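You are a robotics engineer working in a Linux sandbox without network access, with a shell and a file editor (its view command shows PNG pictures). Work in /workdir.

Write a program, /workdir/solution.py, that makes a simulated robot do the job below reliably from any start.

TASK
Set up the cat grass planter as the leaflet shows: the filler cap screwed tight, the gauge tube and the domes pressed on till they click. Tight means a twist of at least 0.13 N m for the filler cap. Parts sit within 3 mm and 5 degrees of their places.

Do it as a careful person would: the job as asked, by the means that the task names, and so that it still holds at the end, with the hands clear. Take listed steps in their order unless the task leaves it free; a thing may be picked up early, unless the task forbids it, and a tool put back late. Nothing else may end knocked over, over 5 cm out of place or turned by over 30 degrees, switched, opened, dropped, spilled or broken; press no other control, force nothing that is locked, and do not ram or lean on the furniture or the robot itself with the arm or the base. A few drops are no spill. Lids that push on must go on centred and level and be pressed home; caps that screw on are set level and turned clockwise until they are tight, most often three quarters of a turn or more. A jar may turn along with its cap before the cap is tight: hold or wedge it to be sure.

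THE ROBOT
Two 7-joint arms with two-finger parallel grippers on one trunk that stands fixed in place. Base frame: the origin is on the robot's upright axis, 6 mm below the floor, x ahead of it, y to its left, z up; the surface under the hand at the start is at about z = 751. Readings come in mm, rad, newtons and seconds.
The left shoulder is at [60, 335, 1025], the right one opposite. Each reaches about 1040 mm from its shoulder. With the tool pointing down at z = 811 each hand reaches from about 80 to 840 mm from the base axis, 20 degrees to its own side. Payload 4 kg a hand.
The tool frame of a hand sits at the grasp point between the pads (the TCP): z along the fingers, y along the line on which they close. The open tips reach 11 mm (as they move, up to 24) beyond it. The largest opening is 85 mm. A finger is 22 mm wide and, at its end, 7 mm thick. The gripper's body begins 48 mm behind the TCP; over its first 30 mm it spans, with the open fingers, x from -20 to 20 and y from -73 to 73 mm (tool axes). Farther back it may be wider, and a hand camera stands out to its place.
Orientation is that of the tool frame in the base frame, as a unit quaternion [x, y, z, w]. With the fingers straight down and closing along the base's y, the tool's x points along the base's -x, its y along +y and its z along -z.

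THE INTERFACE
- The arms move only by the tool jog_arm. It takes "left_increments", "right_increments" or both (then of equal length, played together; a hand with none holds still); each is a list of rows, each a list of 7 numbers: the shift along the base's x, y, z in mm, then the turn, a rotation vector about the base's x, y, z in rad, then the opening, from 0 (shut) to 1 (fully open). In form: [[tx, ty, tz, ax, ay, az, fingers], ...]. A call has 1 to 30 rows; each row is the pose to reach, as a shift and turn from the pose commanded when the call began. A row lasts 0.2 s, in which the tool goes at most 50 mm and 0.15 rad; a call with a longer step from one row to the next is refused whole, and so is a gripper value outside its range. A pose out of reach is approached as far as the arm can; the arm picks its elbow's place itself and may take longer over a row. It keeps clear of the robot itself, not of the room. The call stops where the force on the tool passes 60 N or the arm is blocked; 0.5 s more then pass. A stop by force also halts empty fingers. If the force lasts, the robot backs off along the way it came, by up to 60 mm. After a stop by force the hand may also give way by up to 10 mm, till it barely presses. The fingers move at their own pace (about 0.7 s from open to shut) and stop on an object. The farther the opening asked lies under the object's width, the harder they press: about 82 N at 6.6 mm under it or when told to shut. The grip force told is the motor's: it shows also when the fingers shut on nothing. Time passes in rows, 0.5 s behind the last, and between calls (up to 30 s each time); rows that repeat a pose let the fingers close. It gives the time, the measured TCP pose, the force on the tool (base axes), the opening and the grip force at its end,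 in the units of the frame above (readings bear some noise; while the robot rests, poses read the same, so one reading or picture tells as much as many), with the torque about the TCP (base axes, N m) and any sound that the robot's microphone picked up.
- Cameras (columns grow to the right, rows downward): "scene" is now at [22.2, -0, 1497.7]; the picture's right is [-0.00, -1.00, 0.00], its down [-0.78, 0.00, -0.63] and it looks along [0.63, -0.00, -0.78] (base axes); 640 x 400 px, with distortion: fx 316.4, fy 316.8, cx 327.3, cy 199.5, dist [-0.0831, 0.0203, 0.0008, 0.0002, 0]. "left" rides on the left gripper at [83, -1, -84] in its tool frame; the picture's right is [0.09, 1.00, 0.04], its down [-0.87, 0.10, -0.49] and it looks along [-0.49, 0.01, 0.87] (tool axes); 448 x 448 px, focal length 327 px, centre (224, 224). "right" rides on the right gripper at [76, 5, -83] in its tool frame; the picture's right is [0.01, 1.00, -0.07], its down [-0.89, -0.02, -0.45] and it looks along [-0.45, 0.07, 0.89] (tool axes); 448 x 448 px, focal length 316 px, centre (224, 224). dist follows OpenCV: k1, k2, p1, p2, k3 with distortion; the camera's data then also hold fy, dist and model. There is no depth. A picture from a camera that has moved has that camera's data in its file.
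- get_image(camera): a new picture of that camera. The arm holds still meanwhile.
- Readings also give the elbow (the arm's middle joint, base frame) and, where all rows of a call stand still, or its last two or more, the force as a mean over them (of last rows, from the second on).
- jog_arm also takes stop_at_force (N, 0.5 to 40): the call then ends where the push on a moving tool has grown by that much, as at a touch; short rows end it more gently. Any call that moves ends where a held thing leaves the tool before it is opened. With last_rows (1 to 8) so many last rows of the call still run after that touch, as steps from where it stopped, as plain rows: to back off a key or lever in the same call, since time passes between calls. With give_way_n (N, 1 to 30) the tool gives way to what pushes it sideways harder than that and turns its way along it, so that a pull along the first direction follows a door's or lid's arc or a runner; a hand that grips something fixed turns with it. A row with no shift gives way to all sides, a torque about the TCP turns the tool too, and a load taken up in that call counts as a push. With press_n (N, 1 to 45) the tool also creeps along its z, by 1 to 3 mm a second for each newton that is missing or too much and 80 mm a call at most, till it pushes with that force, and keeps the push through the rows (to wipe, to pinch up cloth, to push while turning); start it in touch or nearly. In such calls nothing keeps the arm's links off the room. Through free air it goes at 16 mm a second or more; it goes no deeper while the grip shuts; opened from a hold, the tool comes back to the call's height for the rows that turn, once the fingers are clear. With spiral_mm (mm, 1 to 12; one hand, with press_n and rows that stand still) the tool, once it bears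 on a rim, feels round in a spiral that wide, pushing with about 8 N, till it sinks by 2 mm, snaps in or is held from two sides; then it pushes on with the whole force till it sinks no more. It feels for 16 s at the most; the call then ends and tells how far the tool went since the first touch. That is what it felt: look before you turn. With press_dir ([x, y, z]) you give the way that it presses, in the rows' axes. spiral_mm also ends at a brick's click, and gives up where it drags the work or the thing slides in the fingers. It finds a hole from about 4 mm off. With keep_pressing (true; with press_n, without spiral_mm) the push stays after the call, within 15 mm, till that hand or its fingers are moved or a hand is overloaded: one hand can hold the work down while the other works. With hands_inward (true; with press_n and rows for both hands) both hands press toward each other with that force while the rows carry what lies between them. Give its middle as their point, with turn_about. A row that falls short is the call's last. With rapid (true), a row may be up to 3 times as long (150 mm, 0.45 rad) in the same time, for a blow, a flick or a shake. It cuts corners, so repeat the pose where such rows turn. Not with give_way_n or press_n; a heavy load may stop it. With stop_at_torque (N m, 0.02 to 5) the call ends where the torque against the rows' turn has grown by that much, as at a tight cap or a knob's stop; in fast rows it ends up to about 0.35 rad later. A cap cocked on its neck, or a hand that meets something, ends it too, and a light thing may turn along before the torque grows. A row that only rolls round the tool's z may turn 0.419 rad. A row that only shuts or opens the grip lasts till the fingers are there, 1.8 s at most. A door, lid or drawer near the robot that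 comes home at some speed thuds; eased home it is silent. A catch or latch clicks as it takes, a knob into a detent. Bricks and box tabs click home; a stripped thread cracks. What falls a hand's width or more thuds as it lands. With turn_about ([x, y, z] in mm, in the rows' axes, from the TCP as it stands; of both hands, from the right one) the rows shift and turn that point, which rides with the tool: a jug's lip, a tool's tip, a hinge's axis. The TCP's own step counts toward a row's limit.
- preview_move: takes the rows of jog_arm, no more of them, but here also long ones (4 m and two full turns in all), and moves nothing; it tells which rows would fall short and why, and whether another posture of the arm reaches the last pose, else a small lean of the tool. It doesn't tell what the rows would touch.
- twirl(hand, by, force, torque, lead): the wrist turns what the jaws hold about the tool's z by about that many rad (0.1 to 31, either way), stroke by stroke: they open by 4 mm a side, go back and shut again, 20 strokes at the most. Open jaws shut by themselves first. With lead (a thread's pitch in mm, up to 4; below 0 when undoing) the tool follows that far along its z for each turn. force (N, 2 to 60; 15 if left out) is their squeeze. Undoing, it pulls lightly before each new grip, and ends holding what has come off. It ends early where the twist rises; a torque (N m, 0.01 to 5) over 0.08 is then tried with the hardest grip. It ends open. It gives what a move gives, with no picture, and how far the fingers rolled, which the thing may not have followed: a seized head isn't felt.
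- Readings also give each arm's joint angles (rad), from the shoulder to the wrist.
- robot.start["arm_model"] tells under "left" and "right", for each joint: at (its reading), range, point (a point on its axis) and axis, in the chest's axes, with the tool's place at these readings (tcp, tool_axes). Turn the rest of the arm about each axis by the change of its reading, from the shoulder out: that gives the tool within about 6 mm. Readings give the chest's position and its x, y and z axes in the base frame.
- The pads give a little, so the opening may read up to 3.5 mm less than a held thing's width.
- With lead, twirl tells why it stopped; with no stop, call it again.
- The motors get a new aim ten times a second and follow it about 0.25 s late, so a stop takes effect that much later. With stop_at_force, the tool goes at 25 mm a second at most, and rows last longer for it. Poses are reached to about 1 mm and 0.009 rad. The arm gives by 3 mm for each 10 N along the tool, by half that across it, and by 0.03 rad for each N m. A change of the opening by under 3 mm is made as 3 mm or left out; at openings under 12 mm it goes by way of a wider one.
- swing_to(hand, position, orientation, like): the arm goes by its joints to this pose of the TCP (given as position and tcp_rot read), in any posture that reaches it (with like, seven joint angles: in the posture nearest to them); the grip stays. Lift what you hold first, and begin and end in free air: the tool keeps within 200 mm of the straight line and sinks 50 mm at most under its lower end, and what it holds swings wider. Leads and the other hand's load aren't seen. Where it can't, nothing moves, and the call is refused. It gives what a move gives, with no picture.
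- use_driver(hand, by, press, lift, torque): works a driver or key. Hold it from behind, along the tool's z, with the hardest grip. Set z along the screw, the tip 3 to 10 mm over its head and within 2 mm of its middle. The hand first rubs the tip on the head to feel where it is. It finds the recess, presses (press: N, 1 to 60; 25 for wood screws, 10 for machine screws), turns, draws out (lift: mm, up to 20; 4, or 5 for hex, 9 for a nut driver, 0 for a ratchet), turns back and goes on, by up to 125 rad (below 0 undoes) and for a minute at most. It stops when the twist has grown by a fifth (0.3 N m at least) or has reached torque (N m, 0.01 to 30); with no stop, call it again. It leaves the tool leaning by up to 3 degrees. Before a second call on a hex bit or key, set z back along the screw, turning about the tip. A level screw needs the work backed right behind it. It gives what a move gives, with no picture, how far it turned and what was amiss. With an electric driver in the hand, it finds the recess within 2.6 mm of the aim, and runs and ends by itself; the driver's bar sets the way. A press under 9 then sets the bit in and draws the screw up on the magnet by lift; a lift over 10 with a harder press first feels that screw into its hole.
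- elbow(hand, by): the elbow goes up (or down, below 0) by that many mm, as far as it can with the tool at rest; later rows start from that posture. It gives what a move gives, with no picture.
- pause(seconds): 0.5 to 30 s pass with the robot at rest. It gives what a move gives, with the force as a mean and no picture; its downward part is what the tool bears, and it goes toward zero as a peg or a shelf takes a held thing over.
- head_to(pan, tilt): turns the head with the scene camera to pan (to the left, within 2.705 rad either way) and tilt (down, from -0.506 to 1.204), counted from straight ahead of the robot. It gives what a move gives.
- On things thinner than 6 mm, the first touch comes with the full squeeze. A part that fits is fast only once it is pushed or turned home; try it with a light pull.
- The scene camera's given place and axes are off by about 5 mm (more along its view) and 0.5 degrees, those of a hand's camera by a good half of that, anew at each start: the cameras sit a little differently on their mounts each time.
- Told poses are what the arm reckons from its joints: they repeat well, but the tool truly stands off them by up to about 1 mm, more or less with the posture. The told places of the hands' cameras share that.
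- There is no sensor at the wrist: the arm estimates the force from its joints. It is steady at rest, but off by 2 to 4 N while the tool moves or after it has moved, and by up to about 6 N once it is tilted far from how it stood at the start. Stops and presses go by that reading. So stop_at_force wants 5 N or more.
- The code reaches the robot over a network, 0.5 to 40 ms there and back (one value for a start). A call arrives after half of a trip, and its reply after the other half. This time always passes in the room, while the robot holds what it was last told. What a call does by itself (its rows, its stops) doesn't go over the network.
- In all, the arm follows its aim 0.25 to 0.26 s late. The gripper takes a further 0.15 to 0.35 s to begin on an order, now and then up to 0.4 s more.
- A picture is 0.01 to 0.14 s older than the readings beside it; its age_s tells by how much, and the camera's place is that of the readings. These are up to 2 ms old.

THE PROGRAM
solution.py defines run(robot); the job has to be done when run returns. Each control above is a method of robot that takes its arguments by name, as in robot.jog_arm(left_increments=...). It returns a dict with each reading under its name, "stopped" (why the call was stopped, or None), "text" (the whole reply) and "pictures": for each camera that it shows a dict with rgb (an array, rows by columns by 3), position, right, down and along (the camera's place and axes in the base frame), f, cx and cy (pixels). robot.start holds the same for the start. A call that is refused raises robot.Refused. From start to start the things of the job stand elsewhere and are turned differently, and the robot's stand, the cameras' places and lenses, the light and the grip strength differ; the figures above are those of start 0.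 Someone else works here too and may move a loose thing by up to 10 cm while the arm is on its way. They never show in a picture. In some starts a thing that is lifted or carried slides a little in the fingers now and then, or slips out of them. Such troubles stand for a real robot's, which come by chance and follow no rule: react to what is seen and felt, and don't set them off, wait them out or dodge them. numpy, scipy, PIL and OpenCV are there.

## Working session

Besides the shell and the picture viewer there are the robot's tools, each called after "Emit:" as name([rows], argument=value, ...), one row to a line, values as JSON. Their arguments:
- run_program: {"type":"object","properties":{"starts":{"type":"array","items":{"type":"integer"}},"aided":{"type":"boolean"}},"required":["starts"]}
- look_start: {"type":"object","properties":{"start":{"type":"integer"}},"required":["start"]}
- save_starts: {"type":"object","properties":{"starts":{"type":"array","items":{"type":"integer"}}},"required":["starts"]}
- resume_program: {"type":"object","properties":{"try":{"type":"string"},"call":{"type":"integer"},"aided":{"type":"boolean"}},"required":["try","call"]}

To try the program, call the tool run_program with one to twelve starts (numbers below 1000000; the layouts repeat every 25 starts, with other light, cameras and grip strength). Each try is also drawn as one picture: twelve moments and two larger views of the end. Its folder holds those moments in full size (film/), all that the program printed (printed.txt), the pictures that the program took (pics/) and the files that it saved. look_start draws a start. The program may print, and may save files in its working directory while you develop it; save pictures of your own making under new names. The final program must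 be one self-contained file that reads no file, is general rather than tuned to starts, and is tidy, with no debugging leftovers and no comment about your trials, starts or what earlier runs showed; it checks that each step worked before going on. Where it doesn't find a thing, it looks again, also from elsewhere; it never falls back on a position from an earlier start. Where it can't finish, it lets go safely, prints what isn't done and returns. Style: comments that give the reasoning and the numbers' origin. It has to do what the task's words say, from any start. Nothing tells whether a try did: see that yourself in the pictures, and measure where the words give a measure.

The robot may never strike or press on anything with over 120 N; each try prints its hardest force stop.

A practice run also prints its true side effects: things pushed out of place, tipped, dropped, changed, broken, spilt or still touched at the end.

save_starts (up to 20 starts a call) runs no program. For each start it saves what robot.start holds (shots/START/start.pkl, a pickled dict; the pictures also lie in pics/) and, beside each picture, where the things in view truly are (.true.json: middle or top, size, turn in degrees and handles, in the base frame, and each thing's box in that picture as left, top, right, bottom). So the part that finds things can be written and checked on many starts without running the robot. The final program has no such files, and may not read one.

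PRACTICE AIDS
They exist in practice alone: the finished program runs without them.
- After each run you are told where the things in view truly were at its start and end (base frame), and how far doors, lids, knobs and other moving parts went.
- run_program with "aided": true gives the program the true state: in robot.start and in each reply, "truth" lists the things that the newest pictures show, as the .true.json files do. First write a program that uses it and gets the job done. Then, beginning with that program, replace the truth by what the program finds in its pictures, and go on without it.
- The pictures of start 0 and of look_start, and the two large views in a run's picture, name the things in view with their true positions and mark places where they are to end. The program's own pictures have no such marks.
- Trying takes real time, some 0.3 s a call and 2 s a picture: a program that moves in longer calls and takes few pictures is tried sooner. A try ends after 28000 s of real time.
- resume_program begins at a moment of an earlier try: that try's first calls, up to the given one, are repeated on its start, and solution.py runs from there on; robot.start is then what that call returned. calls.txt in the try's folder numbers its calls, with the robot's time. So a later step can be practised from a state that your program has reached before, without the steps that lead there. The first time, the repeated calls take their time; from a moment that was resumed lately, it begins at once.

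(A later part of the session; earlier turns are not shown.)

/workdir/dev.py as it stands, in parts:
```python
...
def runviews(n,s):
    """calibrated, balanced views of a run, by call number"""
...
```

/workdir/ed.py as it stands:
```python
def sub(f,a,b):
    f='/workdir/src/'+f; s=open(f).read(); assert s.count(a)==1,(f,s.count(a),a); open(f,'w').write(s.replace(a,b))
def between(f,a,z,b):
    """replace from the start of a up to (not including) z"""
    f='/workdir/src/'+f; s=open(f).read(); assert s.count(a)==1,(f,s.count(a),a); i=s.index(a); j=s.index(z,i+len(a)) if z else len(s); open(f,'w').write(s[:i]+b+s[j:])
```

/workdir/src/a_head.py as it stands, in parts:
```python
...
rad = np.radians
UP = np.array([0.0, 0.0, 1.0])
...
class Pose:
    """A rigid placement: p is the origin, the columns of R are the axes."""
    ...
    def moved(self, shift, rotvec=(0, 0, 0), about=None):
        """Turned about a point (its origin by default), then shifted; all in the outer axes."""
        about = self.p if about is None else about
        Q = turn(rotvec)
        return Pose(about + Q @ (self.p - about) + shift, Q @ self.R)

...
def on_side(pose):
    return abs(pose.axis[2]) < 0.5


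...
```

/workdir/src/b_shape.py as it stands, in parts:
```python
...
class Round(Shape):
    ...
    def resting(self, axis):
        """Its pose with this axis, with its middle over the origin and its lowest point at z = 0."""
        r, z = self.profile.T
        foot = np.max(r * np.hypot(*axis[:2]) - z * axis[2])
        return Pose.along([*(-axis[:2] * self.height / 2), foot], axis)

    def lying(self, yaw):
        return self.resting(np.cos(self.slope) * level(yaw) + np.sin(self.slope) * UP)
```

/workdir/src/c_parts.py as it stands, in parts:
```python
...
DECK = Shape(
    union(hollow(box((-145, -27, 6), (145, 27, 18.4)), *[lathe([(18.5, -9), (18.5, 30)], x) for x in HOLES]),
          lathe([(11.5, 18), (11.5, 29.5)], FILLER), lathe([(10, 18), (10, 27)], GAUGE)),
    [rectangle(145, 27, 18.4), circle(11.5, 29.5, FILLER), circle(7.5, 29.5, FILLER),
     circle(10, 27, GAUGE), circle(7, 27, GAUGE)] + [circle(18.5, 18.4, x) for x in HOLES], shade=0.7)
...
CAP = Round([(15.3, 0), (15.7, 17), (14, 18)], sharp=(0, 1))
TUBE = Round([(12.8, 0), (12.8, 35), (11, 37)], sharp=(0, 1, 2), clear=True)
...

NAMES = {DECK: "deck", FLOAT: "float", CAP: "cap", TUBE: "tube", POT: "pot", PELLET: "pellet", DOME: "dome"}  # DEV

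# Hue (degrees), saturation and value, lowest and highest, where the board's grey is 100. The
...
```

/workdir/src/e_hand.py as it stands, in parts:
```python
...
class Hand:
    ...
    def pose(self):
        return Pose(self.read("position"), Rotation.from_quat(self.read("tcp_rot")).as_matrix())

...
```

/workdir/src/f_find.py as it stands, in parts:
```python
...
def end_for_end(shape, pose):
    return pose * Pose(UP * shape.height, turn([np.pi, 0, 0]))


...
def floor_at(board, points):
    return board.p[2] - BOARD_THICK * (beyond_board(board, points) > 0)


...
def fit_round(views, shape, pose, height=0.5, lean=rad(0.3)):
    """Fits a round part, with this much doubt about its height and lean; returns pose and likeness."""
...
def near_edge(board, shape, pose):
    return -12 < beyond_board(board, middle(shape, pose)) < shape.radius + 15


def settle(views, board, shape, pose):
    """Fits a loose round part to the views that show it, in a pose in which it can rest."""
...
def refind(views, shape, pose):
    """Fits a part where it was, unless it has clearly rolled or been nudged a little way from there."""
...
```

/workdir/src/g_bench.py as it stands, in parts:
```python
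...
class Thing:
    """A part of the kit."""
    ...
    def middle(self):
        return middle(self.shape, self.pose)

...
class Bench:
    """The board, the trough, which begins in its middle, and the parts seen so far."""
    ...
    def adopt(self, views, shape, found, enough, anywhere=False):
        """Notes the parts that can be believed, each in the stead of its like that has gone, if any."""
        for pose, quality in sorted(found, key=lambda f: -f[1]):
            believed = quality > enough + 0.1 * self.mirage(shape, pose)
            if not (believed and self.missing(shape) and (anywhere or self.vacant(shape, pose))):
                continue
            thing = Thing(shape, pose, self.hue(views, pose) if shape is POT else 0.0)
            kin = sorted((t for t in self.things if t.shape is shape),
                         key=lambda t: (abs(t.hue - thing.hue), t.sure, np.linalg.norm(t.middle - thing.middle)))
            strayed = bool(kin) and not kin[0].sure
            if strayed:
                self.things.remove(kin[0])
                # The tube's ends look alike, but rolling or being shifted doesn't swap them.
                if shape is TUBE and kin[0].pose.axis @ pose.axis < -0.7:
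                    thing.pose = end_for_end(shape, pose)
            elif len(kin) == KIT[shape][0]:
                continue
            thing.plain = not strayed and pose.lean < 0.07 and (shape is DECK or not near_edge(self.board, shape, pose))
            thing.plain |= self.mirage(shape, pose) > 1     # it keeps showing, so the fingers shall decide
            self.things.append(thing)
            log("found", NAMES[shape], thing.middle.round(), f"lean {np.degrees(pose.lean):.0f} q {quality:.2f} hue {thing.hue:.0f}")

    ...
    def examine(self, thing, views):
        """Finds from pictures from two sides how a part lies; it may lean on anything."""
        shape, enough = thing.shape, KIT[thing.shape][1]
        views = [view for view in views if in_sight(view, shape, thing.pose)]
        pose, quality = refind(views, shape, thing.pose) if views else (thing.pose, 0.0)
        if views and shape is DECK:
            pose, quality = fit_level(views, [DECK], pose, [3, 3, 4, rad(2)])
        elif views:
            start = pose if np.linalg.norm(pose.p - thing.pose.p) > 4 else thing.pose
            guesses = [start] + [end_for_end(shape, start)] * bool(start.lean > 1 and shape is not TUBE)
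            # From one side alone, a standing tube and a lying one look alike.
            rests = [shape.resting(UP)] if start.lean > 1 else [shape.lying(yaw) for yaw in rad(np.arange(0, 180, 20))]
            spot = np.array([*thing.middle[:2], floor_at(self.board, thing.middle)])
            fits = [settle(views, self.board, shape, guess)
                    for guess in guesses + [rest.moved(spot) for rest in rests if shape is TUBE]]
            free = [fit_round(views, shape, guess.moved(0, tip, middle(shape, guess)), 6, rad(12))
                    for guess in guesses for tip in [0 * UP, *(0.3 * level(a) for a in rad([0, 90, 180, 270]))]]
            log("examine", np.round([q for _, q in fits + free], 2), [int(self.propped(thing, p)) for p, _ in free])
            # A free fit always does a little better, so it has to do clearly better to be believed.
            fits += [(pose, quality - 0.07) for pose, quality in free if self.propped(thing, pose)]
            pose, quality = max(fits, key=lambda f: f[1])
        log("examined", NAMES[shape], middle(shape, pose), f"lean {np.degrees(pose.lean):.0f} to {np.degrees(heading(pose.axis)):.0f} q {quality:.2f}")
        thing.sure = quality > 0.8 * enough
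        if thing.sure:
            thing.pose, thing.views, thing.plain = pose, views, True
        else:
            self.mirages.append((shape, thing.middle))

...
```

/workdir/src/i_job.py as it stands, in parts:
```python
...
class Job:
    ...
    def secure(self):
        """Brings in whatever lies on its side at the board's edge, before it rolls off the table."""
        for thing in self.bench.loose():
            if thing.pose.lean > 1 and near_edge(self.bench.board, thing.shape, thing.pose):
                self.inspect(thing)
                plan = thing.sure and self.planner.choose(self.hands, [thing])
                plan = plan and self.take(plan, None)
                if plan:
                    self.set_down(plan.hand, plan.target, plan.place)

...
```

```bash
cd /workdir && cp -r src bak/src_031 && cat tl.py && awk -F'[][]' '$2>=125 && $2<=265' runs/031_start299/log.txt | grep -v "hold\|base\|twist" | sed 's/  */ /g' | cut -c1-170; echo; awk -F'[][]' '$2>=135 && $2<=200' runs/031_start301/log.txt | grep -v "hold\|base\|twist" | sed 's/  */ /g' | cut -c1-170
```

```text
# timeline: python3 tl.py N S from to [kinds]: calls, tool pose, log lines, truth changes
import sys
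from dev import *
n,s,a,b=sys.argv[1],sys.argv[2],int(sys.argv[3]),int(sys.argv[4]); want=sys.argv[5:]
C=load(n,s); L={}
for l in open(glob.glob(f'runs/{int(n):03d}_start{s}/log.txt')[0]):
    m=re.match(r'\[(\d+)\] (.*)',l)
    if m: L.setdefault(int(m[1]),[]).append(re.sub(' +',' ',m[2]))
seen=[]
for i,(nm,k,r) in enumerate(C[:b+1]):
    ev=[]
    for t in ([] if isinstance(r,str) else r.get('truth') or []):
        if t['name'] not in KN: continue
        key=(KN[t['name']],np.array(t['centre']),t['tilt'])
        if not any(o[0]==key[0] and np.abs(o[1]-key[1]).max()<=1 and abs(o[2]-key[2])<=1 for o in seen):
            seen.append(key)
            if not want or key[0] in want: ev.append(f"{key[0]}{key[1].astype(int).tolist()}t{t['tilt']}".replace(' ',''))
    if i<a: continue
    h=k.get('hand') or k.get('camera') or ('left' if 'left_increments' in k else 'right')
    o=f"{i} {nm[:3]} {h[0]}"
    if nm!='get_image' and not isinstance(r,str):
        R=Rotation.from_quat(r[h+'_tcp_rot']).as_matrix()
        o+=f" {np.round(r[h+'_position']).astype(int).tolist()} {np.degrees(tool_angles(R)).round().astype(int).tolist()}".replace(', ',',')+f" g{r[h+'_finger_gap']:.0f}"+(' STOP' if r['stopped'] else '')+''.join(' '+x[:7] for x in k if 'incr' not in x and nm=='jog_arm' and x!='press_dir')
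    print(o,*ev,*['| '+x for x in L.get(i,[])])
[126] glance tube [0.49 0.26 0.04] q 0.59
[128] grip [0.07 0.44 0.95] 37.1 18.1
[131] set down [-0.51 -0.02 -1.74] lean 90
[139] examine [0.53 0.13 0.52 0.51 0.61 0.51 0.57] [0, 0, 0, 0, 0]
[139] examined tube [526.08 199.45 763.32] lean 90 to -178 q 0.53
[143] plan right tube 5.0 False [-179. -38.] 41.7 [90. 52.] at [524.81 200.46 762.94] lean 90 to -179
[146] glance tube [-0.82 0.14 0.03] q 0.63
[148] grip [-0.35 0.01 -0.02] 25.4 18.7
[151] set down [0.51 0.98 1.24] lean 0
[155] plan right tube 0.4 True [30. 20.] 41.7 [45. 20.] at [523.77 230.75 769.08] lean 0 to -158
[158] glance tube [0.02 0.34 0.15] q 0.77
[160] grip [-0.08 0.12 0.73] 25.4 17.9
[165] inserted [ 0.89 0.29 12.68] [1.4 0.7 0.1]
[168] set down [ 0.85 -0.07 0.08] lean 180
[176] examine [0.6 0.6 0.64 0.65 0.65 0.56 0.65] [0, 0, 0, 0, 0]
[176] examined tube [524.45 230.19 769.06] lean 0 to 90 q 0.60
[180] plan right tube 0.4 True [30. 20.] 41.7 [45. 20.] at [524.08 229.83 769.23] lean 0 to 165
[183] glance tube [-0.05 -0. 0.14] q 0.78
[185] grip [ 0.11 0.43 -0.03] 25.4 18.3
[190] inserted [ 0.2 0.77 13.09] [ 1.6 -1.1 0.4]
[193] set down [-0. -0.12 0.12] lean 180
[201] examine [0.6 0.6 0.6 0.64 0.63 0.57 0.62] [0, 0, 0, 0, 0]
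[201] examined tube [523.99 229.56 769.28] lean 180 to -2 q 0.60
[203] plan left tube 10.7 False [-90. -45.] 41.7 [90. 45.] at [523.79 228.9 769. ] lean 180 to -178
[206] glance tube [-0.46 1.28 -0.04] q 0.54
[208] grip [0.41 0.58 0.21] 25.4 17.7
[212] set down [ 0.59 -0.59 -0.19] lean 90
[218] examine [0.69 0.23 0.7 0.66 0.67 0.62 0.66] [0, 0, 0, 0, 0]
[218] examined tube [544.23 232.87 763.26] lean 90 to 90 q 0.69
[220] plan left tube 6.1 False [-91. -7.] 41.7 [-0. -7.] at [544.48 232.87 763.12] lean 90 to 89
[223] glance tube [0.35 0.14 0.12] q 0.78
[225] grip [-0.52 0.04 0.32] 25.7 17.9
[228] set down [-0.47 0.19 -0.11] lean 90
[234] examine [ 0.59 -0.01 0.56 0.55 0.62 0.56 0.56] [0, 0, 0, 0, 0]
[234] examined tube [518.51 261.35 763.25] lean 90 to 178 q 0.59
[238] plan right tube 5.4 False [179. -45.] 41.7 [90. 45.] at [518.48 260.77 763.04] lean 90 to 179
[241] glance tube [1.07 0.05 0.03] q 0.64
[243] grip [-0.79 0.27 -0.13] 25.7 18.4
[246] set down [-0.09 -0.34 0.09] lean 0
[252] plan left tube 0.4 True [-15. 0.] 41.7 [-15. 0.] at [539.58 140.31 769. ] lean 0 to -18
[255] glance tube [-0.08 0.52 -0.02] q 0.79
[257] grip [ 0.22 0.19 -0. ] 26.1 18.2
[262] reply: stopped in row 7 (left hand): the force on the tool changed by as much as was asked; the commanded pose now lies on the row's line, as far along as the tool 
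[262] inserted [ 0.26 -0.22 3.16] [ 0.2 -1. 0.8]
[264] == yellow pot

[141] == gauge tube
[145] plan right tube 0.6 True [75. 10.] 41.7 [15. 10.] at [ 554.43 -358.48 778.08] lean 0 to -30
[148] glance tube [ 0.39 -0.67 0. ] q 0.40
[150] grip [-0.3 0.18 -0.11] 22.7 0.7
[150] TROUBLE gauge tube the fingers didn't close on it
[155] examine [0.41 0.1 0.08 0.11 0.35 0.36 0.34 0.17 0.05 0.22 0.44 0.61 0.24 0.44 0.5 ] [0, 0, 0, 0, 0]
[155] examined tube [ 554.36 -357.94 778.08] lean 0 to 72 q 0.41
[157] gone tube [ 554.36 -357.94 778.08] [-2.03 0.12 0.01] q 0.24
[157] found tube [ 552. -364. 772.] lean 90 q 0.61 hue 0
[161] examine [0.59 0.37 0.61 0.63 0.6 0.61 0.6 ] [0, 0, 0, 0, 0]
[161] examined tube [ 552.01 -363.89 772.33] lean 90 to -110 q 0.59
[163] plan right tube 5.8 True [-111. -30.] 41.7 [-30. 60.] at [ 551.81 -365.21 772.1 ] lean 90 to -111
[166] glance tube [-1.17 -1.05 0.12] q 0.62
[168] grip [0.15 0.02 0.17] 25.3 18.4
[173] inserted [ 0.57 0.1 13.32] [ 0.2 -1.3 -0.5]
[176] set down [-0.31 -0.27 -0.4 ] lean 90
[182] examine [0.62 0.29 0.66 0.6 0.66 0.59 0.62] [0, 0, 0, 0, 0]
[182] examined tube [566.28 -58.86 772.3 ] lean 90 to 124 q 0.62
[184] plan right tube 1.5 True [121. -45.] 41.7 [-30. 45.] at [565.72 -59.41 772.27] lean 90 to 121
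[187] glance tube [ 1.06 -2.13 -0.05] q 0.64
[189] grip [ 0.33 0.16 -0.08] 25.3 19.0
[195] inserted [ 0.6 -0.1 0.38] [-0.7 -0.3 -0.4]
```

```bash
cd /workdir && cat > /tmp/e3.py <<'EOF'
from ed import *
between('g_bench.py', '            guesses = [start] + [end_for_end(shape, start)]', '            free = [fit_round(', '''            guesses = [start] + [end_for_end(shape, start)] * bool(start.lean > 1 and shape not in TWO_FACED)
            # From one side alone, a standing tube and a lying one look alike.
            rests = [shape.resting(UP)] if on_side(start) else [shape.lying(yaw) for yaw in rad(np.arange(0, 180, 20))]
            spot = np.array([*thing.middle[:2], floor_at(self.board, thing.middle)])
            others = [refind(views, shape, rest.moved(spot))[0] for rest in rests if shape is TUBE]
            fits = [settle(views, self.board, shape, guess) for guess in guesses + others]
''')
sub('g_bench.py', '''                # The tube's ends look alike, but rolling or being shifted doesn't swap them.
                if shape is TUBE and kin[0].pose.axis @ pose.axis < -0.7:''', '''                # Rolling or being shifted doesn't swap a part's ends.
                if shape in TWO_FACED and kin[0].pose.axis @ pose.axis < -0.7:''')
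sub('g_bench.py', '''            thing.plain = not strayed and pose.lean < 0.07 and (shape is DECK or not near_edge(self.board, shape, pose))
''', '''            doubtful = strayed or shape is TUBE or shape is not DECK and near_edge(self.board, shape, pose)
            thing.plain = pose.lean < 0.07 and not doubtful
''')
sub('c_parts.py', '''
NAMES = {''', '''TWO_FACED = (TUBE, CAP)         # their two ends look alike; only setting them on tells which is the open one

NAMES = {''')
sub('i_job.py', 'if thing.pose.lean > 1 and near_edge', 'if on_side(thing.pose) and near_edge')
EOF
PYTHONPATH=/workdir python3 /tmp/e3.py; ./build.sh; cat > t33.py <<'EOF'
from dev2 import *
import time
V,T,C=runviews(31,301); del C
B=Bench(T); th=Thing(TUBE,Pose([554.43,-358.48,T.p[2]])); B.things.append(th)
t=time.time(); B.examine(th,[V[c] for c in V if 151<=c<=155]); print(time.time()-t)
EOF
python3 t33.py; grep "found tube" runs/031_start301/log.txt; cat dev.py
```

```text
1860 solution.py
  examine [0.41 0.17 0.07 0.11 0.61 0.6  0.42 0.2  0.18 0.21 0.43 0.65 0.22 0.48 0.5 ] [0, 0, 0, 0, 0]
  examined tube [ 551.83 -364.39  772.58] lean 90 to 69 q 0.61
0.29779601097106934
[25] found tube [ 557. -358.  778.] lean 0 q 0.65 hue 0
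[157] found tube [ 552. -364.  772.] lean 90 q 0.61 hue 0
import glob,pickle
exec(''.join(open(f).read() for f in sorted(glob.glob('/workdir/src/*.py'))))
from mont import *
np.set_printoptions(suppress=True,precision=2,linewidth=200)
def mkview(d,mount=None):
    h=d['cam']
    if h=='scene': return View(d)
    return View(d,mount,Pose(d[h+'_p'],Rotation.from_quat(d[h+'_q']).as_matrix()),d[h+'_gap'])
def draw(v,items,s=2,half=None,out=None,mask=False):
    im=cv2.resize(v.raw.clip(0,255).astype(np.uint8),None,fx=s,fy=s,interpolation=cv2.INTER_CUBIC)
    if mask:
        cs,_=cv2.findContours(cv2.resize(v.covered,None,fx=s,fy=s),cv2.RETR_LIST,cv2.CHAIN_APPROX_NONE); cv2.drawContours(im,cs,-1,(255,0,255),1)
    c=None
    for sh,po in items:
        _,uv,_=v.outline(sh,po)
        for u in uv: cv2.circle(im,tuple(np.round(((u+.5)*s-.5)*16).astype(int)),12,(0,255,255),-1,cv2.LINE_AA,4)
        if c is None and len(uv): c=(uv.min(0)+uv.max(0))/2*s
    im=Image.fromarray(im)
    if half and c is not None: im=im.crop((int(c[0]-half*s),int(c[1]-half*s),int(c[0]+half*s),int(c[1]+half*s)))
    if out: im=im.resize((out,out),Image.LANCZOS)
    return im
def load(n,s='*'):
    f=open(glob.glob(f'/workdir/runs/{int(n):03d}_start{s}/rec.pkl')[0],'rb'); out=[]
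    try:
        while 1: out.append(pickle.load(f))
    except (EOFError,pickle.UnpicklingError): return out
def views(C):
    R={};out=[]
    for i,(n,k,r) in enumerate(C):
        if isinstance(r,str): continue
        if n!='get_image': R.update(r); continue
        h=k['camera']; d=r['pictures'][h]
        v=View(d) if h=='scene' else View(d,None,Pose(R[h+'_position'],Rotation.from_quat(R[h+'_tcp_rot']).as_matrix()),R[h+'_finger_gap'])
        v.cam,v.truth,v.call,v.orig=h,r.get('truth'),i,d['rgb']; out.append(v)
    return out

SURV=[(13,20)]+[(14,s) for s in (100,103,106,109,112,114,117,123)]
KN={'level float':'float','bamboo deck':'deck','seed pot':'pot','seeded peat pellet':'pellet','filler cap':'cap','gauge tube':'tube','sprouting dome':'dome','grass trough':'trough'}
def alltruth(V):
    out=[]
    for v in V:
        for t in v.truth or []:
            if t['name'] in KN and not any(o['name']==t['name'] and np.linalg.norm(np.subtract(o['centre'],t['centre']))<10 for o in out): out.append(dict(t,kind=KN[t['name']]))
    return out
def survey_views(n,s):
    CAL=pickle.load(open('/workdir/cal.pkl','rb')); V=views(load(n,s))[1:]
    for v in V:
        p,R,mp,mR=CAL[s,v.cam]; T=Pose(p,R); v.camera=v.told*Pose(mp,mR)
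        P=T(np.stack([*np.meshgrid(np.arange(-390,391,20.),np.arange(-150,151,20.),[0])],-1).reshape(-1,3)); P=P[v.shows(P)]
        c=v.sample(v.raw,v.project(P)[None])[0]
        g=np.median(c,0); g=np.median(c[np.abs(c/g-1).max(1)<.25],0); v.balance(g); v.grey=g
    return V,T
M0={'left':Pose([-0.84,-0.88,2.71],turn(rad([-0.29,0.4,-0.1]))),'right':Pose([-1.89,2.38,4.83],turn(rad([-0.16,0.1,0.07])))}
T0=Pose([659.7,31.9,759],turn(UP*rad(-92.1)))
def oldviews(n):
    V=[]
    for d in pickle.load(open(f'/workdir/runs/{n:03d}_start0/log.pkl','rb')):
        v=mkview(d,M0.get(d['cam'])); v.tag,v.cam,v.truth=d['tag'],d['cam'],d['truth']
        P=T0(grid(np.arange(-390,391,10.),np.arange(-150,151,10.))); P=P[v.shows(P)]
        if len(P)>20:
            c=v.sample(v.raw,v.project(P)[None])[0]; c=c[np.ptp(c,axis=1)<.25*c.max(1)]
            if len(c): v.balance(np.median(c,0))
        V.append(v)
    return V
def vivid(v,k=2.5):
    import copy; w=copy.copy(v); g=v.rgb.mean(-1,keepdims=True); w.raw=(g+(v.rgb-g)*k)*1.2; return w
import re
def runviews(n,s):
    """calibrated, balanced views of a run, by call number"""
    d=glob.glob(f'/workdir/runs/{int(n):03d}_start{s}')[0]; M={}
    for l in open(d+'/log.txt'):
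        if 'calibrated' in l:
            a=[np.array(x.split(),float) for x in re.findall(r'\[([^\]]*)\]',l)[1:4]]; M[l.split()[2]]=Pose(a[0],turn(rad(a[1]))); tp=a[2]
    C=load(n,s); V=views(C); t=[t for v in V for t in v.truth or [] if t['name']=='grass trough']
    T=Pose(tp,turn(UP*rad(t[0]['yaw'] if t else -90)))
    for v in V:
        if v.cam!='scene': v.camera=v.told*M[v.cam]; balance_on_board(v,T)
    return {v.call:v for v in V},T,C
def true_pose(v,kind,near):
    t=min([t for t in v.truth if KN.get(t['name'])==kind],key=lambda t:np.linalg.norm(np.subtract(t['centre'],near)))
    return Pose(np.array(t['centre'])-UP*t['size'][2]/2,turn(UP*rad(t['yaw']))),t
```

Emit:
run_program(starts=[302,303,304,305,306,307,308,309,310,311,312,313], aided=true)

```text
start 302: the program ran to its end; ended at 723 s after 349 calls; force stops 0; side effects: none; picture: runs/032_start302/film.png
truly, at the start (base frame, mm): level float middle [718.0, -228.0, 789.0], turned -103.0 degrees; bamboo deck middle [567.0, 15.0, 764.0], turned 95.0 degrees; seed pot middle [614.0, 228.0, 778.0], turned -112.0 degrees; seeded peat pellet middle [584.0, -175.0, 782.0], turned -72.0 degrees; seed pot middle [707.0, 209.0, 778.0], turned 64.0 degrees; seeded peat pellet middle [603.0, -428.0, 774.0], turned -42.0 degrees; seed pot middle [648.0, 395.0, 778.0], turned -93.0 degrees; seeded peat pellet middle [748.0, -379.0, 782.0], turned -43.0 degrees; filler cap middle [557.0, 211.0, 758.0], turned -163.0 degrees; gauge tube middle [609.0, -364.0, 762.0], turned -171.0 degrees; sprouting dome middle [559.0, 312.0, 766.0], turned 143.0 degrees; sprouting dome middle [540.0, 404.0, 766.0], turned 39.0 degrees; sprouting dome middle [550.0, -339.0, 766.0], turned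 -180.0 degrees; grass trough middle [697.0, 2.0, 780.0], turned -89.0 degrees; planter work board middle [697.0, 2.0, 751.0], turned -89.0 degrees
truly, at the end (base frame, mm): level float middle [700.0, -112.0, 797.0], turned -103.0 degrees; bamboo deck middle [699.0, 2.0, 819.0], turned -89.0 degrees; seed pot middle [697.0, 64.0, 812.0], turned -112.0 degrees; seeded peat pellet middle [697.0, 65.0, 820.0], turned -51.0 degrees; seed pot middle [699.0, 2.0, 812.0], turned 79.0 degrees; seeded peat pellet middle [701.0, -59.0, 820.0], turned 65.0 degrees; seed pot middle [701.0, -60.0, 812.0], turned 170.0 degrees; seeded peat pellet middle [699.0, 2.0, 820.0], turned 18.0 degrees; filler cap middle [696.0, 119.0, 832.0], turned -163.0 degrees; gauge tube middle [701.0, -112.0, 841.0], turned 93.0 degrees; sprouting dome middle [699.0, 2.0, 853.0], turned 23.0 degrees; sprouting dome middle [701.0, -60.0, 853.0], turned -115.0 degrees; sprouting dome middle [697.0, 64.0, 853.0], turned 135.0 degrees; tea towel middle [421.0, 772.0, 878.0], its own corners [[251.0, 882.0, 876.0], [253.0, 878.0, 878.0], [260.0, 879.0, 879.0], [264.0, 879.0, 881.0]], 27% lying open; ironing board middle [321.0, 768.0, 434.0], turned 1.0 degrees
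gauge tube: it slipped out of the fingers
The planter is set up.

start 303: the program ran to its end; ended at 765 s after 357 calls; force stops 0; side effects: none; picture: runs/032_start303/film.png
truly, at the start (base frame, mm): level float middle [596.0, -46.0, 800.0], turned -9.0 degrees; bamboo deck middle [611.0, 158.0, 775.0], turned 93.0 degrees; seed pot middle [772.0, 391.0, 789.0], turned 13.0 degrees; seeded peat pellet middle [562.0, 502.0, 793.0], turned 145.0 degrees; seed pot middle [609.0, -284.0, 789.0], turned -91.0 degrees; seeded peat pellet middle [730.0, -258.0, 793.0], turned -68.0 degrees; seed pot middle [634.0, 407.0, 789.0], turned -107.0 degrees; seeded peat pellet middle [659.0, -268.0, 793.0], turned -17.0 degrees; filler cap middle [678.0, 470.0, 769.0], turned -178.0 degrees; gauge tube middle [654.0, -204.0, 773.0], turned 21.0 degrees; sprouting dome middle [684.0, 520.0, 777.0], turned -111.0 degrees; sprouting dome middle [745.0, 470.0, 777.0], turned 153.0 degrees; sprouting dome middle [819.0, -152.0, 777.0], turned 51.0 degrees; tea towel middle [451.0, 892.0, 889.0], its own corners [[278.0, 996.0, 887.0], [280.0, 992.0, 889.0], [287.0, 993.0, 890.0], [291.0, 993.0, 892.0]], 27% lying open; ironing board middle [352.0, 884.0, 445.0], turned 3.0 degrees
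truly, at the end (base frame, mm): level float middle [752.0, 16.0, 808.0], turned -41.0 degrees; bamboo deck middle [750.0, 131.0, 830.0], turned -89.0 degrees; seed pot middle [749.0, 192.0, 823.0], turned -17.0 degrees; seeded peat pellet middle [749.0, 192.0, 831.0], turned 55.0 degrees; seed pot middle [749.0, 131.0, 823.0], turned -136.0 degrees; seeded peat pellet middle [750.0, 131.0, 831.0], turned -23.0 degrees; seed pot middle [752.0, 69.0, 823.0], turned -107.0 degrees; seeded peat pellet middle [751.0, 69.0, 831.0], turned 89.0 degrees; filler cap middle [747.0, 248.0, 843.0], turned 120.0 degrees; gauge tube middle [752.0, 17.0, 852.0], turned 172.0 degrees; sprouting dome middle [749.0, 192.0, 864.0], turned -141.0 degrees; sprouting dome middle [749.0, 131.0, 864.0], turned 48.0 degrees; sprouting dome middle [752.0, 69.0, 864.0], turned 52.0 degrees
The planter is set up.

start 304: the program ran to its end; ended at 732 s after 345 calls; force stops 0; side effects: none; picture: runs/032_start304/film.png
truly, at the start (base frame, mm): level float middle [610.0, 7.0, 803.0], turned -35.0 degrees; bamboo deck middle [545.0, 130.0, 778.0], turned 90.0 degrees; seed pot middle [661.0, 469.0, 792.0], turned -140.0 degrees; seeded peat pellet middle [734.0, -108.0, 796.0], turned 39.0 degrees; seed pot middle [754.0, 472.0, 792.0], turned -70.0 degrees; seeded peat pellet middle [723.0, -173.0, 796.0], turned 88.0 degrees; seed pot middle [710.0, 539.0, 792.0], turned 161.0 degrees; seeded peat pellet middle [625.0, -256.0, 796.0], turned 119.0 degrees; filler cap middle [584.0, 373.0, 772.0], turned -139.0 degrees; gauge tube middle [627.0, -171.0, 776.0], turned -159.0 degrees; sprouting dome middle [582.0, 425.0, 780.0], turned 110.0 degrees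; sprouting dome middle [577.0, 532.0, 780.0], turned -68.0 degrees; sprouting dome middle [559.0, -226.0, 780.0], turned -59.0 degrees; grass trough middle [700.0, 144.0, 794.0], turned -92.0 degrees; planter work board middle [700.0, 144.0, 765.0], turned -92.0 degrees
truly, at the end (base frame, mm): level float middle [696.0, 31.0, 811.0], turned -36.0 degrees; bamboo deck middle [701.0, 145.0, 833.0], turned -93.0 degrees; seed pot middle [704.0, 207.0, 826.0], turned 161.0 degrees; seeded peat pellet middle [704.0, 207.0, 834.0], turned 84.0 degrees; seed pot middle [701.0, 146.0, 826.0], turned -160.0 degrees; seeded peat pellet middle [701.0, 147.0, 834.0], turned 129.0 degrees; seed pot middle [699.0, 83.0, 826.0], turned 86.0 degrees; seeded peat pellet middle [699.0, 84.0, 834.0], turned -140.0 degrees; filler cap middle [707.0, 262.0, 846.0], turned -79.0 degrees; gauge tube middle [696.0, 31.0, 855.0], turned -176.0 degrees; sprouting dome middle [699.0, 83.0, 867.0], turned -25.0 degrees; sprouting dome middle [701.0, 146.0, 867.0], turned -98.0 degrees; sprouting dome middle [704.0, 207.0, 867.0], turned -43.0 degrees
The planter is set up.

start 305: the program ran to its end; ended at 765 s after 370 calls; force stops 0; side effects: none; picture: runs/032_start305/film.png
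truly, at the start (base frame, mm): level float middle [573.0, -47.0, 796.0], turned -79.0 degrees; bamboo deck middle [607.0, 168.0, 771.0], turned 94.0 degrees; seed pot middle [702.0, 499.0, 785.0], turned -136.0 degrees; seeded peat pellet middle [722.0, -41.0, 789.0], turned 165.0 degrees; seed pot middle [744.0, 444.0, 785.0], turned -63.0 degrees; seeded peat pellet middle [732.0, -180.0, 789.0], turned -50.0 degrees; seed pot middle [585.0, 376.0, 785.0], turned -135.0 degrees; seeded peat pellet middle [710.0, -129.0, 789.0], turned -128.0 degrees; filler cap middle [564.0, 428.0, 765.0], turned 43.0 degrees; gauge tube middle [572.0, -228.0, 769.0], turned 102.0 degrees; sprouting dome middle [618.0, 537.0, 773.0], turned -43.0 degrees; sprouting dome middle [534.0, 515.0, 773.0], turned -108.0 degrees; sprouting dome middle [619.0, -162.0, 773.0], turned 82.0 degrees; grass trough middle [716.0, 166.0, 787.0], turned -87.0 degrees
truly, at the end (base frame, mm): level float middle [722.0, 51.0, 804.0], turned -109.0 degrees; bamboo deck middle [716.0, 166.0, 826.0], turned -87.0 degrees; seed pot middle [714.0, 227.0, 819.0], turned 178.0 degrees; seeded peat pellet middle [714.0, 227.0, 827.0], turned 165.0 degrees; seed pot middle [716.0, 165.0, 819.0], turned -124.0 degrees; seeded peat pellet middle [719.0, 104.0, 827.0], turned 74.0 degrees; seed pot middle [720.0, 104.0, 819.0], turned -122.0 degrees; seeded peat pellet middle [716.0, 165.0, 827.0], turned -44.0 degrees; filler cap middle [710.0, 282.0, 839.0], turned 117.0 degrees; gauge tube middle [722.0, 52.0, 849.0], turned 113.0 degrees; sprouting dome middle [716.0, 165.0, 861.0], turned -137.0 degrees; sprouting dome middle [720.0, 104.0, 861.0], turned -98.0 degrees; sprouting dome middle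 [714.0, 227.0, 861.0], turned 96.0 degrees
pellet in the orange pot: it slipped out of the fingers
dome on the green pot: it slipped out of the fingers
The planter is set up.

start 306: the program ran to its end; ended at 765 s after 358 calls; force stops 0; side effects: none; picture: runs/032_start306/film.png
truly, at the start (base frame, mm): level float middle [670.0, -379.0, 801.0], turned 36.0 degrees; bamboo deck middle [586.0, -132.0, 776.0], turned 92.0 degrees; seed pot middle [593.0, 132.0, 790.0], turned -25.0 degrees; seeded peat pellet middle [519.0, -330.0, 794.0], turned 67.0 degrees; seed pot middle [740.0, 170.0, 790.0], turned -169.0 degrees; seeded peat pellet middle [510.0, -497.0, 794.0], turned -93.0 degrees; seed pot middle [795.0, 236.0, 790.0], turned -138.0 degrees; seeded peat pellet middle [560.0, -397.0, 794.0], turned 122.0 degrees; filler cap middle [623.0, 261.0, 770.0], turned -52.0 degrees; gauge tube middle [508.0, -549.0, 766.0], turned -122.0 degrees; sprouting dome middle [613.0, 187.0, 778.0], turned -92.0 degrees; sprouting dome middle [757.0, 59.0, 778.0], turned 125.0 degrees; sprouting dome middle [689.0, -454.0, 778.0], turned 160.0 degrees; grass trough middle [710.0, -135.0, 792.0], turned -99.0 degrees; planter work board middle [710.0, -135.0, 763.0], turned -99.0 degrees
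truly, at the end (base frame, mm): level float middle [693.0, -247.0, 809.0], turned 51.0 degrees; bamboo deck middle [712.0, -135.0, 831.0], turned -99.0 degrees; seed pot middle [722.0, -74.0, 824.0], turned -40.0 degrees; seeded peat pellet middle [703.0, -196.0, 832.0], turned 21.0 degrees; seed pot middle [712.0, -135.0, 824.0], turned 99.0 degrees; seeded peat pellet middle [721.0, -75.0, 832.0], turned -122.0 degrees; seed pot middle [703.0, -196.0, 824.0], turned 102.0 degrees; seeded peat pellet middle [713.0, -136.0, 832.0], turned 91.0 degrees; filler cap middle [730.0, -19.0, 844.0], turned -142.0 degrees; gauge tube middle [694.0, -247.0, 853.0], turned -40.0 degrees; sprouting dome middle [722.0, -74.0, 865.0], turned -108.0 degrees; sprouting dome middle [703.0, -196.0, 865.0], turned 124.0 degrees; sprouting dome middle [712.0, -135.0, 865.0], turned -141.0 degrees; tea towel middle [576.0, 672.0, 890.0], its own corners [[429.0, 810.0, 888.0], [430.0, 806.0, 890.0], [437.0, 806.0, 891.0], [441.0, 805.0, 893.0]], 27% lying open; ironing board middle [477.0, 686.0, 446.0], turned -9.0 degrees
The planter is set up.

start 307: the program ran to its end; ended at 657 s after 315 calls; force stops 0; side effects: none; picture: runs/032_start307/film.png
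truly, at the start (base frame, mm): level float middle [586.0, -29.0, 785.0], turned 39.0 degrees; bamboo deck middle [618.0, 178.0, 760.0], turned -86.0 degrees; seed pot middle [621.0, 453.0, 774.0], turned -36.0 degrees; seeded peat pellet middle [642.0, -83.0, 778.0], turned 29.0 degrees; seed pot middle [743.0, 551.0, 774.0], turned -58.0 degrees; seeded peat pellet middle [787.0, -135.0, 778.0], turned 56.0 degrees; seed pot middle [564.0, 527.0, 774.0], turned -8.0 degrees; seeded peat pellet middle [648.0, -226.0, 778.0], turned 75.0 degrees; filler cap middle [649.0, 363.0, 754.0], turned -160.0 degrees; gauge tube middle [600.0, -230.0, 758.0], turned 77.0 degrees; sprouting dome middle [732.0, 405.0, 762.0], turned -71.0 degrees; sprouting dome middle [565.0, 442.0, 762.0], turned 89.0 degrees; sprouting dome middle [729.0, -223.0, 762.0], turned -142.0 degrees; grass trough middle [735.0, 162.0, 776.0], turned -89.0 degrees; planter work board middle [735.0, 162.0, 747.0], turned -89.0 degrees
truly, at the end (base frame, mm): level float middle [738.0, 49.0, 793.0], turned 84.0 degrees; bamboo deck middle [736.0, 162.0, 815.0], turned -89.0 degrees; seed pot middle [736.0, 224.0, 808.0], turned -126.0 degrees; seeded peat pellet middle [736.0, 225.0, 816.0], turned 44.0 degrees; seed pot middle [737.0, 162.0, 808.0], turned -102.0 degrees; seeded peat pellet middle [736.0, 100.0, 816.0], turned 56.0 degrees; seed pot middle [737.0, 100.0, 808.0], turned -9.0 degrees; seeded peat pellet middle [736.0, 161.0, 816.0], turned 165.0 degrees; filler cap middle [734.0, 279.0, 828.0], turned 155.0 degrees; gauge tube middle [739.0, 48.0, 837.0], turned 82.0 degrees; sprouting dome middle [736.0, 224.0, 849.0], turned -86.0 degrees; sprouting dome middle [737.0,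 162.0, 849.0], turned -46.0 degrees; sprouting dome middle [737.0, 100.0, 849.0], turned -39.0 degrees
The planter is set up.

start 308: the program ran to its end; ended at 691 s after 326 calls; force stops 0; side effects: none; picture: runs/032_start308/film.png
truly, at the start (base frame, mm): level float middle [542.0, -26.0, 785.0], turned 109.0 degrees; bamboo deck middle [536.0, 174.0, 760.0], turned 103.0 degrees; seed pot middle [620.0, 400.0, 775.0], turned 71.0 degrees; seeded peat pellet middle [662.0, -36.0, 779.0], turned -123.0 degrees; seed pot middle [520.0, 554.0, 775.0], turned -71.0 degrees; seeded peat pellet middle [613.0, -204.0, 779.0], turned -120.0 degrees; seed pot middle [593.0, 463.0, 775.0], turned 61.0 degrees; seeded peat pellet middle [659.0, -191.0, 779.0], turned -127.0 degrees; filler cap middle [471.0, 383.0, 754.0], turned -142.0 degrees; gauge tube middle [732.0, -70.0, 758.0], turned -113.0 degrees; sprouting dome middle [535.0, 408.0, 763.0], turned 34.0 degrees; sprouting dome middle [441.0, 548.0, 763.0], turned 25.0 degrees; sprouting dome middle [689.0, -111.0, 763.0], turned -54.0 degrees; grass trough middle [657.0, 205.0, 776.0], turned -80.0 degrees; planter work board middle [657.0, 205.0, 747.0], turned -80.0 degrees
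truly, at the end (base frame, mm): level float middle [678.0, 94.0, 793.0], turned 124.0 degrees; bamboo deck middle [659.0, 206.0, 815.0], turned -80.0 degrees; seed pot middle [649.0, 266.0, 809.0], turned 56.0 degrees; seeded peat pellet middle [648.0, 266.0, 817.0], turned -95.0 degrees; seed pot middle [660.0, 206.0, 809.0], turned -146.0 degrees; seeded peat pellet middle [670.0, 145.0, 817.0], turned -121.0 degrees; seed pot middle [671.0, 145.0, 809.0], turned -44.0 degrees; seeded peat pellet middle [659.0, 206.0, 817.0], turned -171.0 degrees; filler cap middle [639.0, 321.0, 829.0], turned 158.0 degrees; gauge tube middle [679.0, 93.0, 838.0], turned -87.0 degrees; sprouting dome middle [649.0, 266.0, 850.0], turned 18.0 degrees; sprouting dome middle [660.0, 206.0, 850.0], turned 24.0 degrees; sprouting dome middle [671.0, 145.0, 850.0], turned -39.0 degrees
The planter is set up.

start 309: the program ran to its end; ended at 688 s after 331 calls; force stops 0; side effects: none; picture: runs/032_start309/film.png
truly, at the start (base frame, mm): level float middle [763.0, -117.0, 791.0], turned -128.0 degrees; bamboo deck middle [587.0, 99.0, 766.0], turned 101.0 degrees; seed pot middle [686.0, 399.0, 781.0], turned 142.0 degrees; seeded peat pellet middle [635.0, -69.0, 785.0], turned -42.0 degrees; seed pot middle [609.0, 528.0, 781.0], turned 158.0 degrees; seeded peat pellet middle [647.0, -233.0, 785.0], turned -53.0 degrees; seed pot middle [671.0, 343.0, 781.0], turned -103.0 degrees; seeded peat pellet middle [742.0, -219.0, 785.0], turned -77.0 degrees; filler cap middle [517.0, 492.0, 760.0], turned -31.0 degrees; gauge tube middle [574.0, -185.0, 764.0], turned -78.0 degrees; sprouting dome middle [604.0, 367.0, 769.0], turned -114.0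 degrees; sprouting dome middle [689.0, 485.0, 769.0], turned 126.0 degrees; sprouting dome middle [570.0, -270.0, 769.0], turned 139.0 degrees; grass trough middle [697.0, 127.0, 782.0], turned -85.0 degrees; planter work board middle [697.0, 127.0, 753.0], turned -85.0 degrees
truly, at the end (base frame, mm): level float middle [707.0, 14.0, 799.0], turned -114.0 degrees; bamboo deck middle [699.0, 127.0, 821.0], turned -85.0 degrees; seed pot middle [695.0, 189.0, 815.0], turned 53.0 degrees; seeded peat pellet middle [696.0, 189.0, 823.0], turned -7.0 degrees; seed pot middle [699.0, 127.0, 815.0], turned 68.0 degrees; seeded peat pellet middle [704.0, 66.0, 823.0], turned 52.0 degrees; seed pot middle [705.0, 66.0, 815.0], turned -148.0 degrees; seeded peat pellet middle [699.0, 127.0, 823.0], turned -121.0 degrees; filler cap middle [690.0, 244.0, 835.0], turned -61.0 degrees; gauge tube middle [708.0, 14.0, 844.0], turned 178.0 degrees; sprouting dome middle [699.0, 127.0, 856.0], turned -99.0 degrees; sprouting dome middle [695.0, 189.0, 856.0], turned 96.0 degrees; sprouting dome middle [705.0, 66.0, 856.0], turned -100.0 degrees
The planter is set up.

start 310: the program ran to its end; ended at 647 s after 313 calls; force stops 0; side effects: none; picture: runs/032_start310/film.png
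truly, at the start (base frame, mm): level float middle [694.0, -149.0, 784.0], turned 123.0 degrees; bamboo deck middle [579.0, 112.0, 759.0], turned 88.0 degrees; seed pot middle [630.0, 325.0, 773.0], turned 58.0 degrees; seeded peat pellet middle [619.0, -139.0, 777.0], turned 156.0 degrees; seed pot middle [731.0, 359.0, 773.0], turned -100.0 degrees; seeded peat pellet middle [562.0, -336.0, 769.0], turned 169.0 degrees; seed pot middle [572.0, 363.0, 773.0], turned 45.0 degrees; seeded peat pellet middle [679.0, -224.0, 777.0], turned -75.0 degrees; filler cap middle [544.0, 309.0, 753.0], turned 100.0 degrees; gauge tube middle [657.0, -303.0, 757.0], turned 61.0 degrees; sprouting dome middle [704.0, 435.0, 761.0], turned -29.0 degrees; sprouting dome middle [538.0, 451.0, 761.0], turned 24.0 degrees; sprouting dome middle [549.0, -268.0, 761.0], turned -133.0 degrees; grass trough middle [698.0, 94.0, 775.0], turned -89.0 degrees; planter work board middle [698.0, 94.0, 746.0], turned -89.0 degrees
truly, at the end (base frame, mm): level float middle [700.0, -20.0, 792.0], turned 137.0 degrees; bamboo deck middle [700.0, 94.0, 814.0], turned -89.0 degrees; seed pot middle [700.0, 156.0, 807.0], turned 58.0 degrees; seeded peat pellet middle [700.0, 156.0, 815.0], turned 156.0 degrees; seed pot middle [700.0, 94.0, 807.0], turned -146.0 degrees; seeded peat pellet middle [701.0, 32.0, 815.0], turned -71.0 degrees; seed pot middle [701.0, 32.0, 807.0], turned -75.0 degrees; seeded peat pellet middle [701.0, 95.0, 815.0], turned -75.0 degrees; filler cap middle [698.0, 211.0, 827.0], turned -5.0 degrees; gauge tube middle [701.0, -20.0, 836.0], turned 150.0 degrees; sprouting dome middle [700.0, 156.0, 848.0], turned -59.0 degrees; sprouting dome middle [701.0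, 32.0, 848.0], turned 54.0 degrees; sprouting dome middle [700.0, 94.0, 848.0], turned -178.0 degrees
The planter is set up.

start 311: the program ran to its end; ended at 1607 s after 749 calls; force stops 0; side effects: none; picture: runs/032_start311/film.png
truly, at the start (base frame, mm): level float middle [699.0, -172.0, 796.0], turned 125.0 degrees; bamboo deck middle [623.0, 44.0, 771.0], turned 88.0 degrees; seed pot middle [700.0, 239.0, 785.0], turned 175.0 degrees; seeded peat pellet middle [734.0, -188.0, 789.0], turned -142.0 degrees; seed pot middle [817.0, 250.0, 785.0], turned 33.0 degrees; seeded peat pellet middle [695.0, -296.0, 789.0], turned 95.0 degrees; seed pot middle [692.0, 319.0, 785.0], turned 3.0 degrees; seeded peat pellet middle [630.0, -377.0, 789.0], turned -46.0 degrees; filler cap middle [744.0, 384.0, 765.0], turned -102.0 degrees; gauge tube middle [549.0, -374.0, 769.0], turned 152.0 degrees; sprouting dome middle [626.0, 295.0, 773.0], turned -145.0 degrees; sprouting dome middle [677.0, 413.0, 773.0], turned -100.0 degrees; sprouting dome middle [583.0, -224.0, 773.0], turned -146.0 degrees; grass trough middle [744.0, 10.0, 787.0], turned -98.0 degrees; planter work board middle [744.0, 10.0, 758.0], turned -98.0 degrees
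truly, at the end (base frame, mm): level float middle [732.0, -133.0, 804.0], turned 142.0 degrees; bamboo deck middle [706.0, -28.0, 791.0], turned -95.0 degrees; seed pot middle [700.0, 239.0, 785.0], turned 175.0 degrees; seeded peat pellet middle [713.0, -221.0, 769.0], turned 142.0 degrees; seed pot middle [818.0, 250.0, 785.0], turned 33.0 degrees; seeded peat pellet middle [695.0, -296.0, 789.0], turned 95.0 degrees; seed pot middle [693.0, 319.0, 785.0], turned 3.0 degrees; seeded peat pellet middle [630.0, -377.0, 789.0], turned -46.0 degrees; filler cap middle [704.0, 89.0, 791.0], turned -95.0 degrees; gauge tube middle [646.0, 24.0, 774.0], turned 165.0 degrees; sprouting dome middle [627.0, 295.0, 773.0], turned -145.0 degrees; sprouting dome middle [677.0, 413.0, 773.0], turned -100.0 degrees; sprouting dome middle [584.0, -224.0, 773.0], turned -146.0 degrees
gauge tube: it won't go in
gauge tube: the planter isn't to be seen
gauge tube: the planter isn't to be seen
gauge tube: the planter isn't to be seen
gauge tube: the planter isn't to be seen
gauge tube: the planter isn't to be seen
Not done: gauge tube, yellow pot, green pot, orange pot, pellet in the yellow pot, pellet in the green pot, pellet in the orange pot, dome on the yellow pot, dome on the green pot, dome on the orange pot

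start 312: the program ran to its end; ended at 626 s after 311 calls; force stops 0; side effects: none; picture: runs/032_start312/film.png
truly, at the start (base frame, mm): level float middle [587.0, -55.0, 791.0], turned -144.0 degrees; bamboo deck middle [559.0, 234.0, 766.0], turned -67.0 degrees; seed pot middle [514.0, 599.0, 780.0], turned -122.0 degrees; seeded peat pellet middle [708.0, 66.0, 784.0], turned 31.0 degrees; seed pot middle [627.0, 673.0, 780.0], turned -44.0 degrees; seeded peat pellet middle [767.0, -60.0, 784.0], turned 103.0 degrees; seed pot middle [545.0, 478.0, 780.0], turned -67.0 degrees; seeded peat pellet middle [739.0, -90.0, 784.0], turned 132.0 degrees; filler cap middle [563.0, 576.0, 760.0], turned 25.0 degrees; gauge tube middle [618.0, -31.0, 769.0], turned -42.0 degrees; sprouting dome middle [657.0, 550.0, 768.0], turned -143.0 degrees; sprouting dome middle [625.0, -90.0, 768.0], turned -124.0 degrees; grass trough middle [672.0, 290.0, 782.0], turned -76.0 degrees; planter work board middle [672.0, 290.0, 753.0], turned -76.0 degrees
truly, at the end (base frame, mm): level float middle [700.0, 179.0, 799.0], turned -130.0 degrees; bamboo deck middle [673.0, 290.0, 821.0], turned -77.0 degrees; seed pot middle [659.0, 350.0, 814.0], turned 179.0 degrees; seeded peat pellet middle [659.0, 350.0, 822.0], turned 61.0 degrees; seed pot middle [673.0, 290.0, 814.0], turned -104.0 degrees; seeded peat pellet middle [688.0, 230.0, 822.0], turned 87.0 degrees; seed pot middle [689.0, 230.0, 814.0], turned -112.0 degrees; seeded peat pellet middle [673.0, 290.0, 822.0], turned 162.0 degrees; filler cap middle [646.0, 404.0, 834.0], turned 54.0 degrees; gauge tube middle [700.0, 179.0, 843.0], turned -16.0 degrees; sprouting dome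 middle [689.0, 230.0, 855.0], turned 120.0 degrees; sprouting dome middle [673.0, 290.0, 855.0], turned 71.0 degrees; sprouting dome middle [659.0, 350.0, 855.0], turned -96.0 degrees; grass trough middle [673.0, 290.0, 782.0], turned -77.0 degrees
The planter is set up.

start 313: the program ran to its end; ended at 3141 s after 1190 calls; force stops 0; side effects: none; picture: runs/032_start313/film.png
truly, at the start (base frame, mm): level float middle [617.0, -81.0, 798.0], turned 104.0 degrees; bamboo deck middle [571.0, 97.0, 773.0], turned 91.0 degrees; seed pot middle [530.0, 296.0, 787.0], turned -79.0 degrees; seeded peat pellet middle [774.0, -83.0, 791.0], turned 2.0 degrees; seed pot middle [601.0, 462.0, 787.0], turned 142.0 degrees; seeded peat pellet middle [784.0, -162.0, 791.0], turned 11.0 degrees; seed pot middle [703.0, 331.0, 787.0], turned -20.0 degrees; seeded peat pellet middle [638.0, -182.0, 791.0], turned -48.0 degrees; filler cap middle [709.0, 444.0, 767.0], turned -144.0 degrees; gauge tube middle [600.0, -297.0, 771.0], turned -26.0 degrees; sprouting dome middle [547.0, 421.0, 775.0], turned -163.0 degrees; sprouting dome middle [536.0, 494.0, 775.0], turned -70.0 degrees; sprouting dome middle [780.0, -255.0, 775.0], turned 39.0 degrees; grass trough middle [702.0, 115.0, 789.0], turned -83.0 degrees; planter work board middle [702.0, 115.0, 760.0], turned -83.0 degrees
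truly, at the end (base frame, mm): bamboo deck middle [702.0, 115.0, 828.0], turned -83.0 degrees; seed pot middle [530.0, 296.0, 787.0], turned -79.0 degrees; seeded peat pellet middle [774.0, -83.0, 791.0], turned 2.0 degrees; seed pot middle [601.0, 462.0, 787.0], turned 142.0 degrees; seeded peat pellet middle [784.0, -162.0, 791.0], turned 11.0 degrees; seed pot middle [703.0, 331.0, 787.0], turned -20.0 degrees; seeded peat pellet middle [638.0, -182.0, 791.0], turned -48.0 degrees; filler cap middle [688.0, 231.0, 841.0], turned -176.0 degrees; gauge tube middle [599.0, -300.0, 771.0], turned -119.0 degrees; sprouting dome middle [548.0, 421.0, 775.0], turned -163.0 degrees; sprouting dome middle [536.0, 494.0, 775.0], turned -70.0 degrees; sprouting dome middle [781.0, -255.0, 775.0], turned 39.0 degrees
gauge tube: it won't go in
gauge tube: it won't go in
gauge tube: it won't go in
gauge tube: it won't go in
gauge tube: it won't go in
gauge tube: it won't go in
Not done: gauge tube, yellow pot, green pot, orange pot, pellet in the yellow pot, pellet in the green pot, pellet in the orange pot, dome on the yellow pot, dome on the green pot, dome on the orange pot
```

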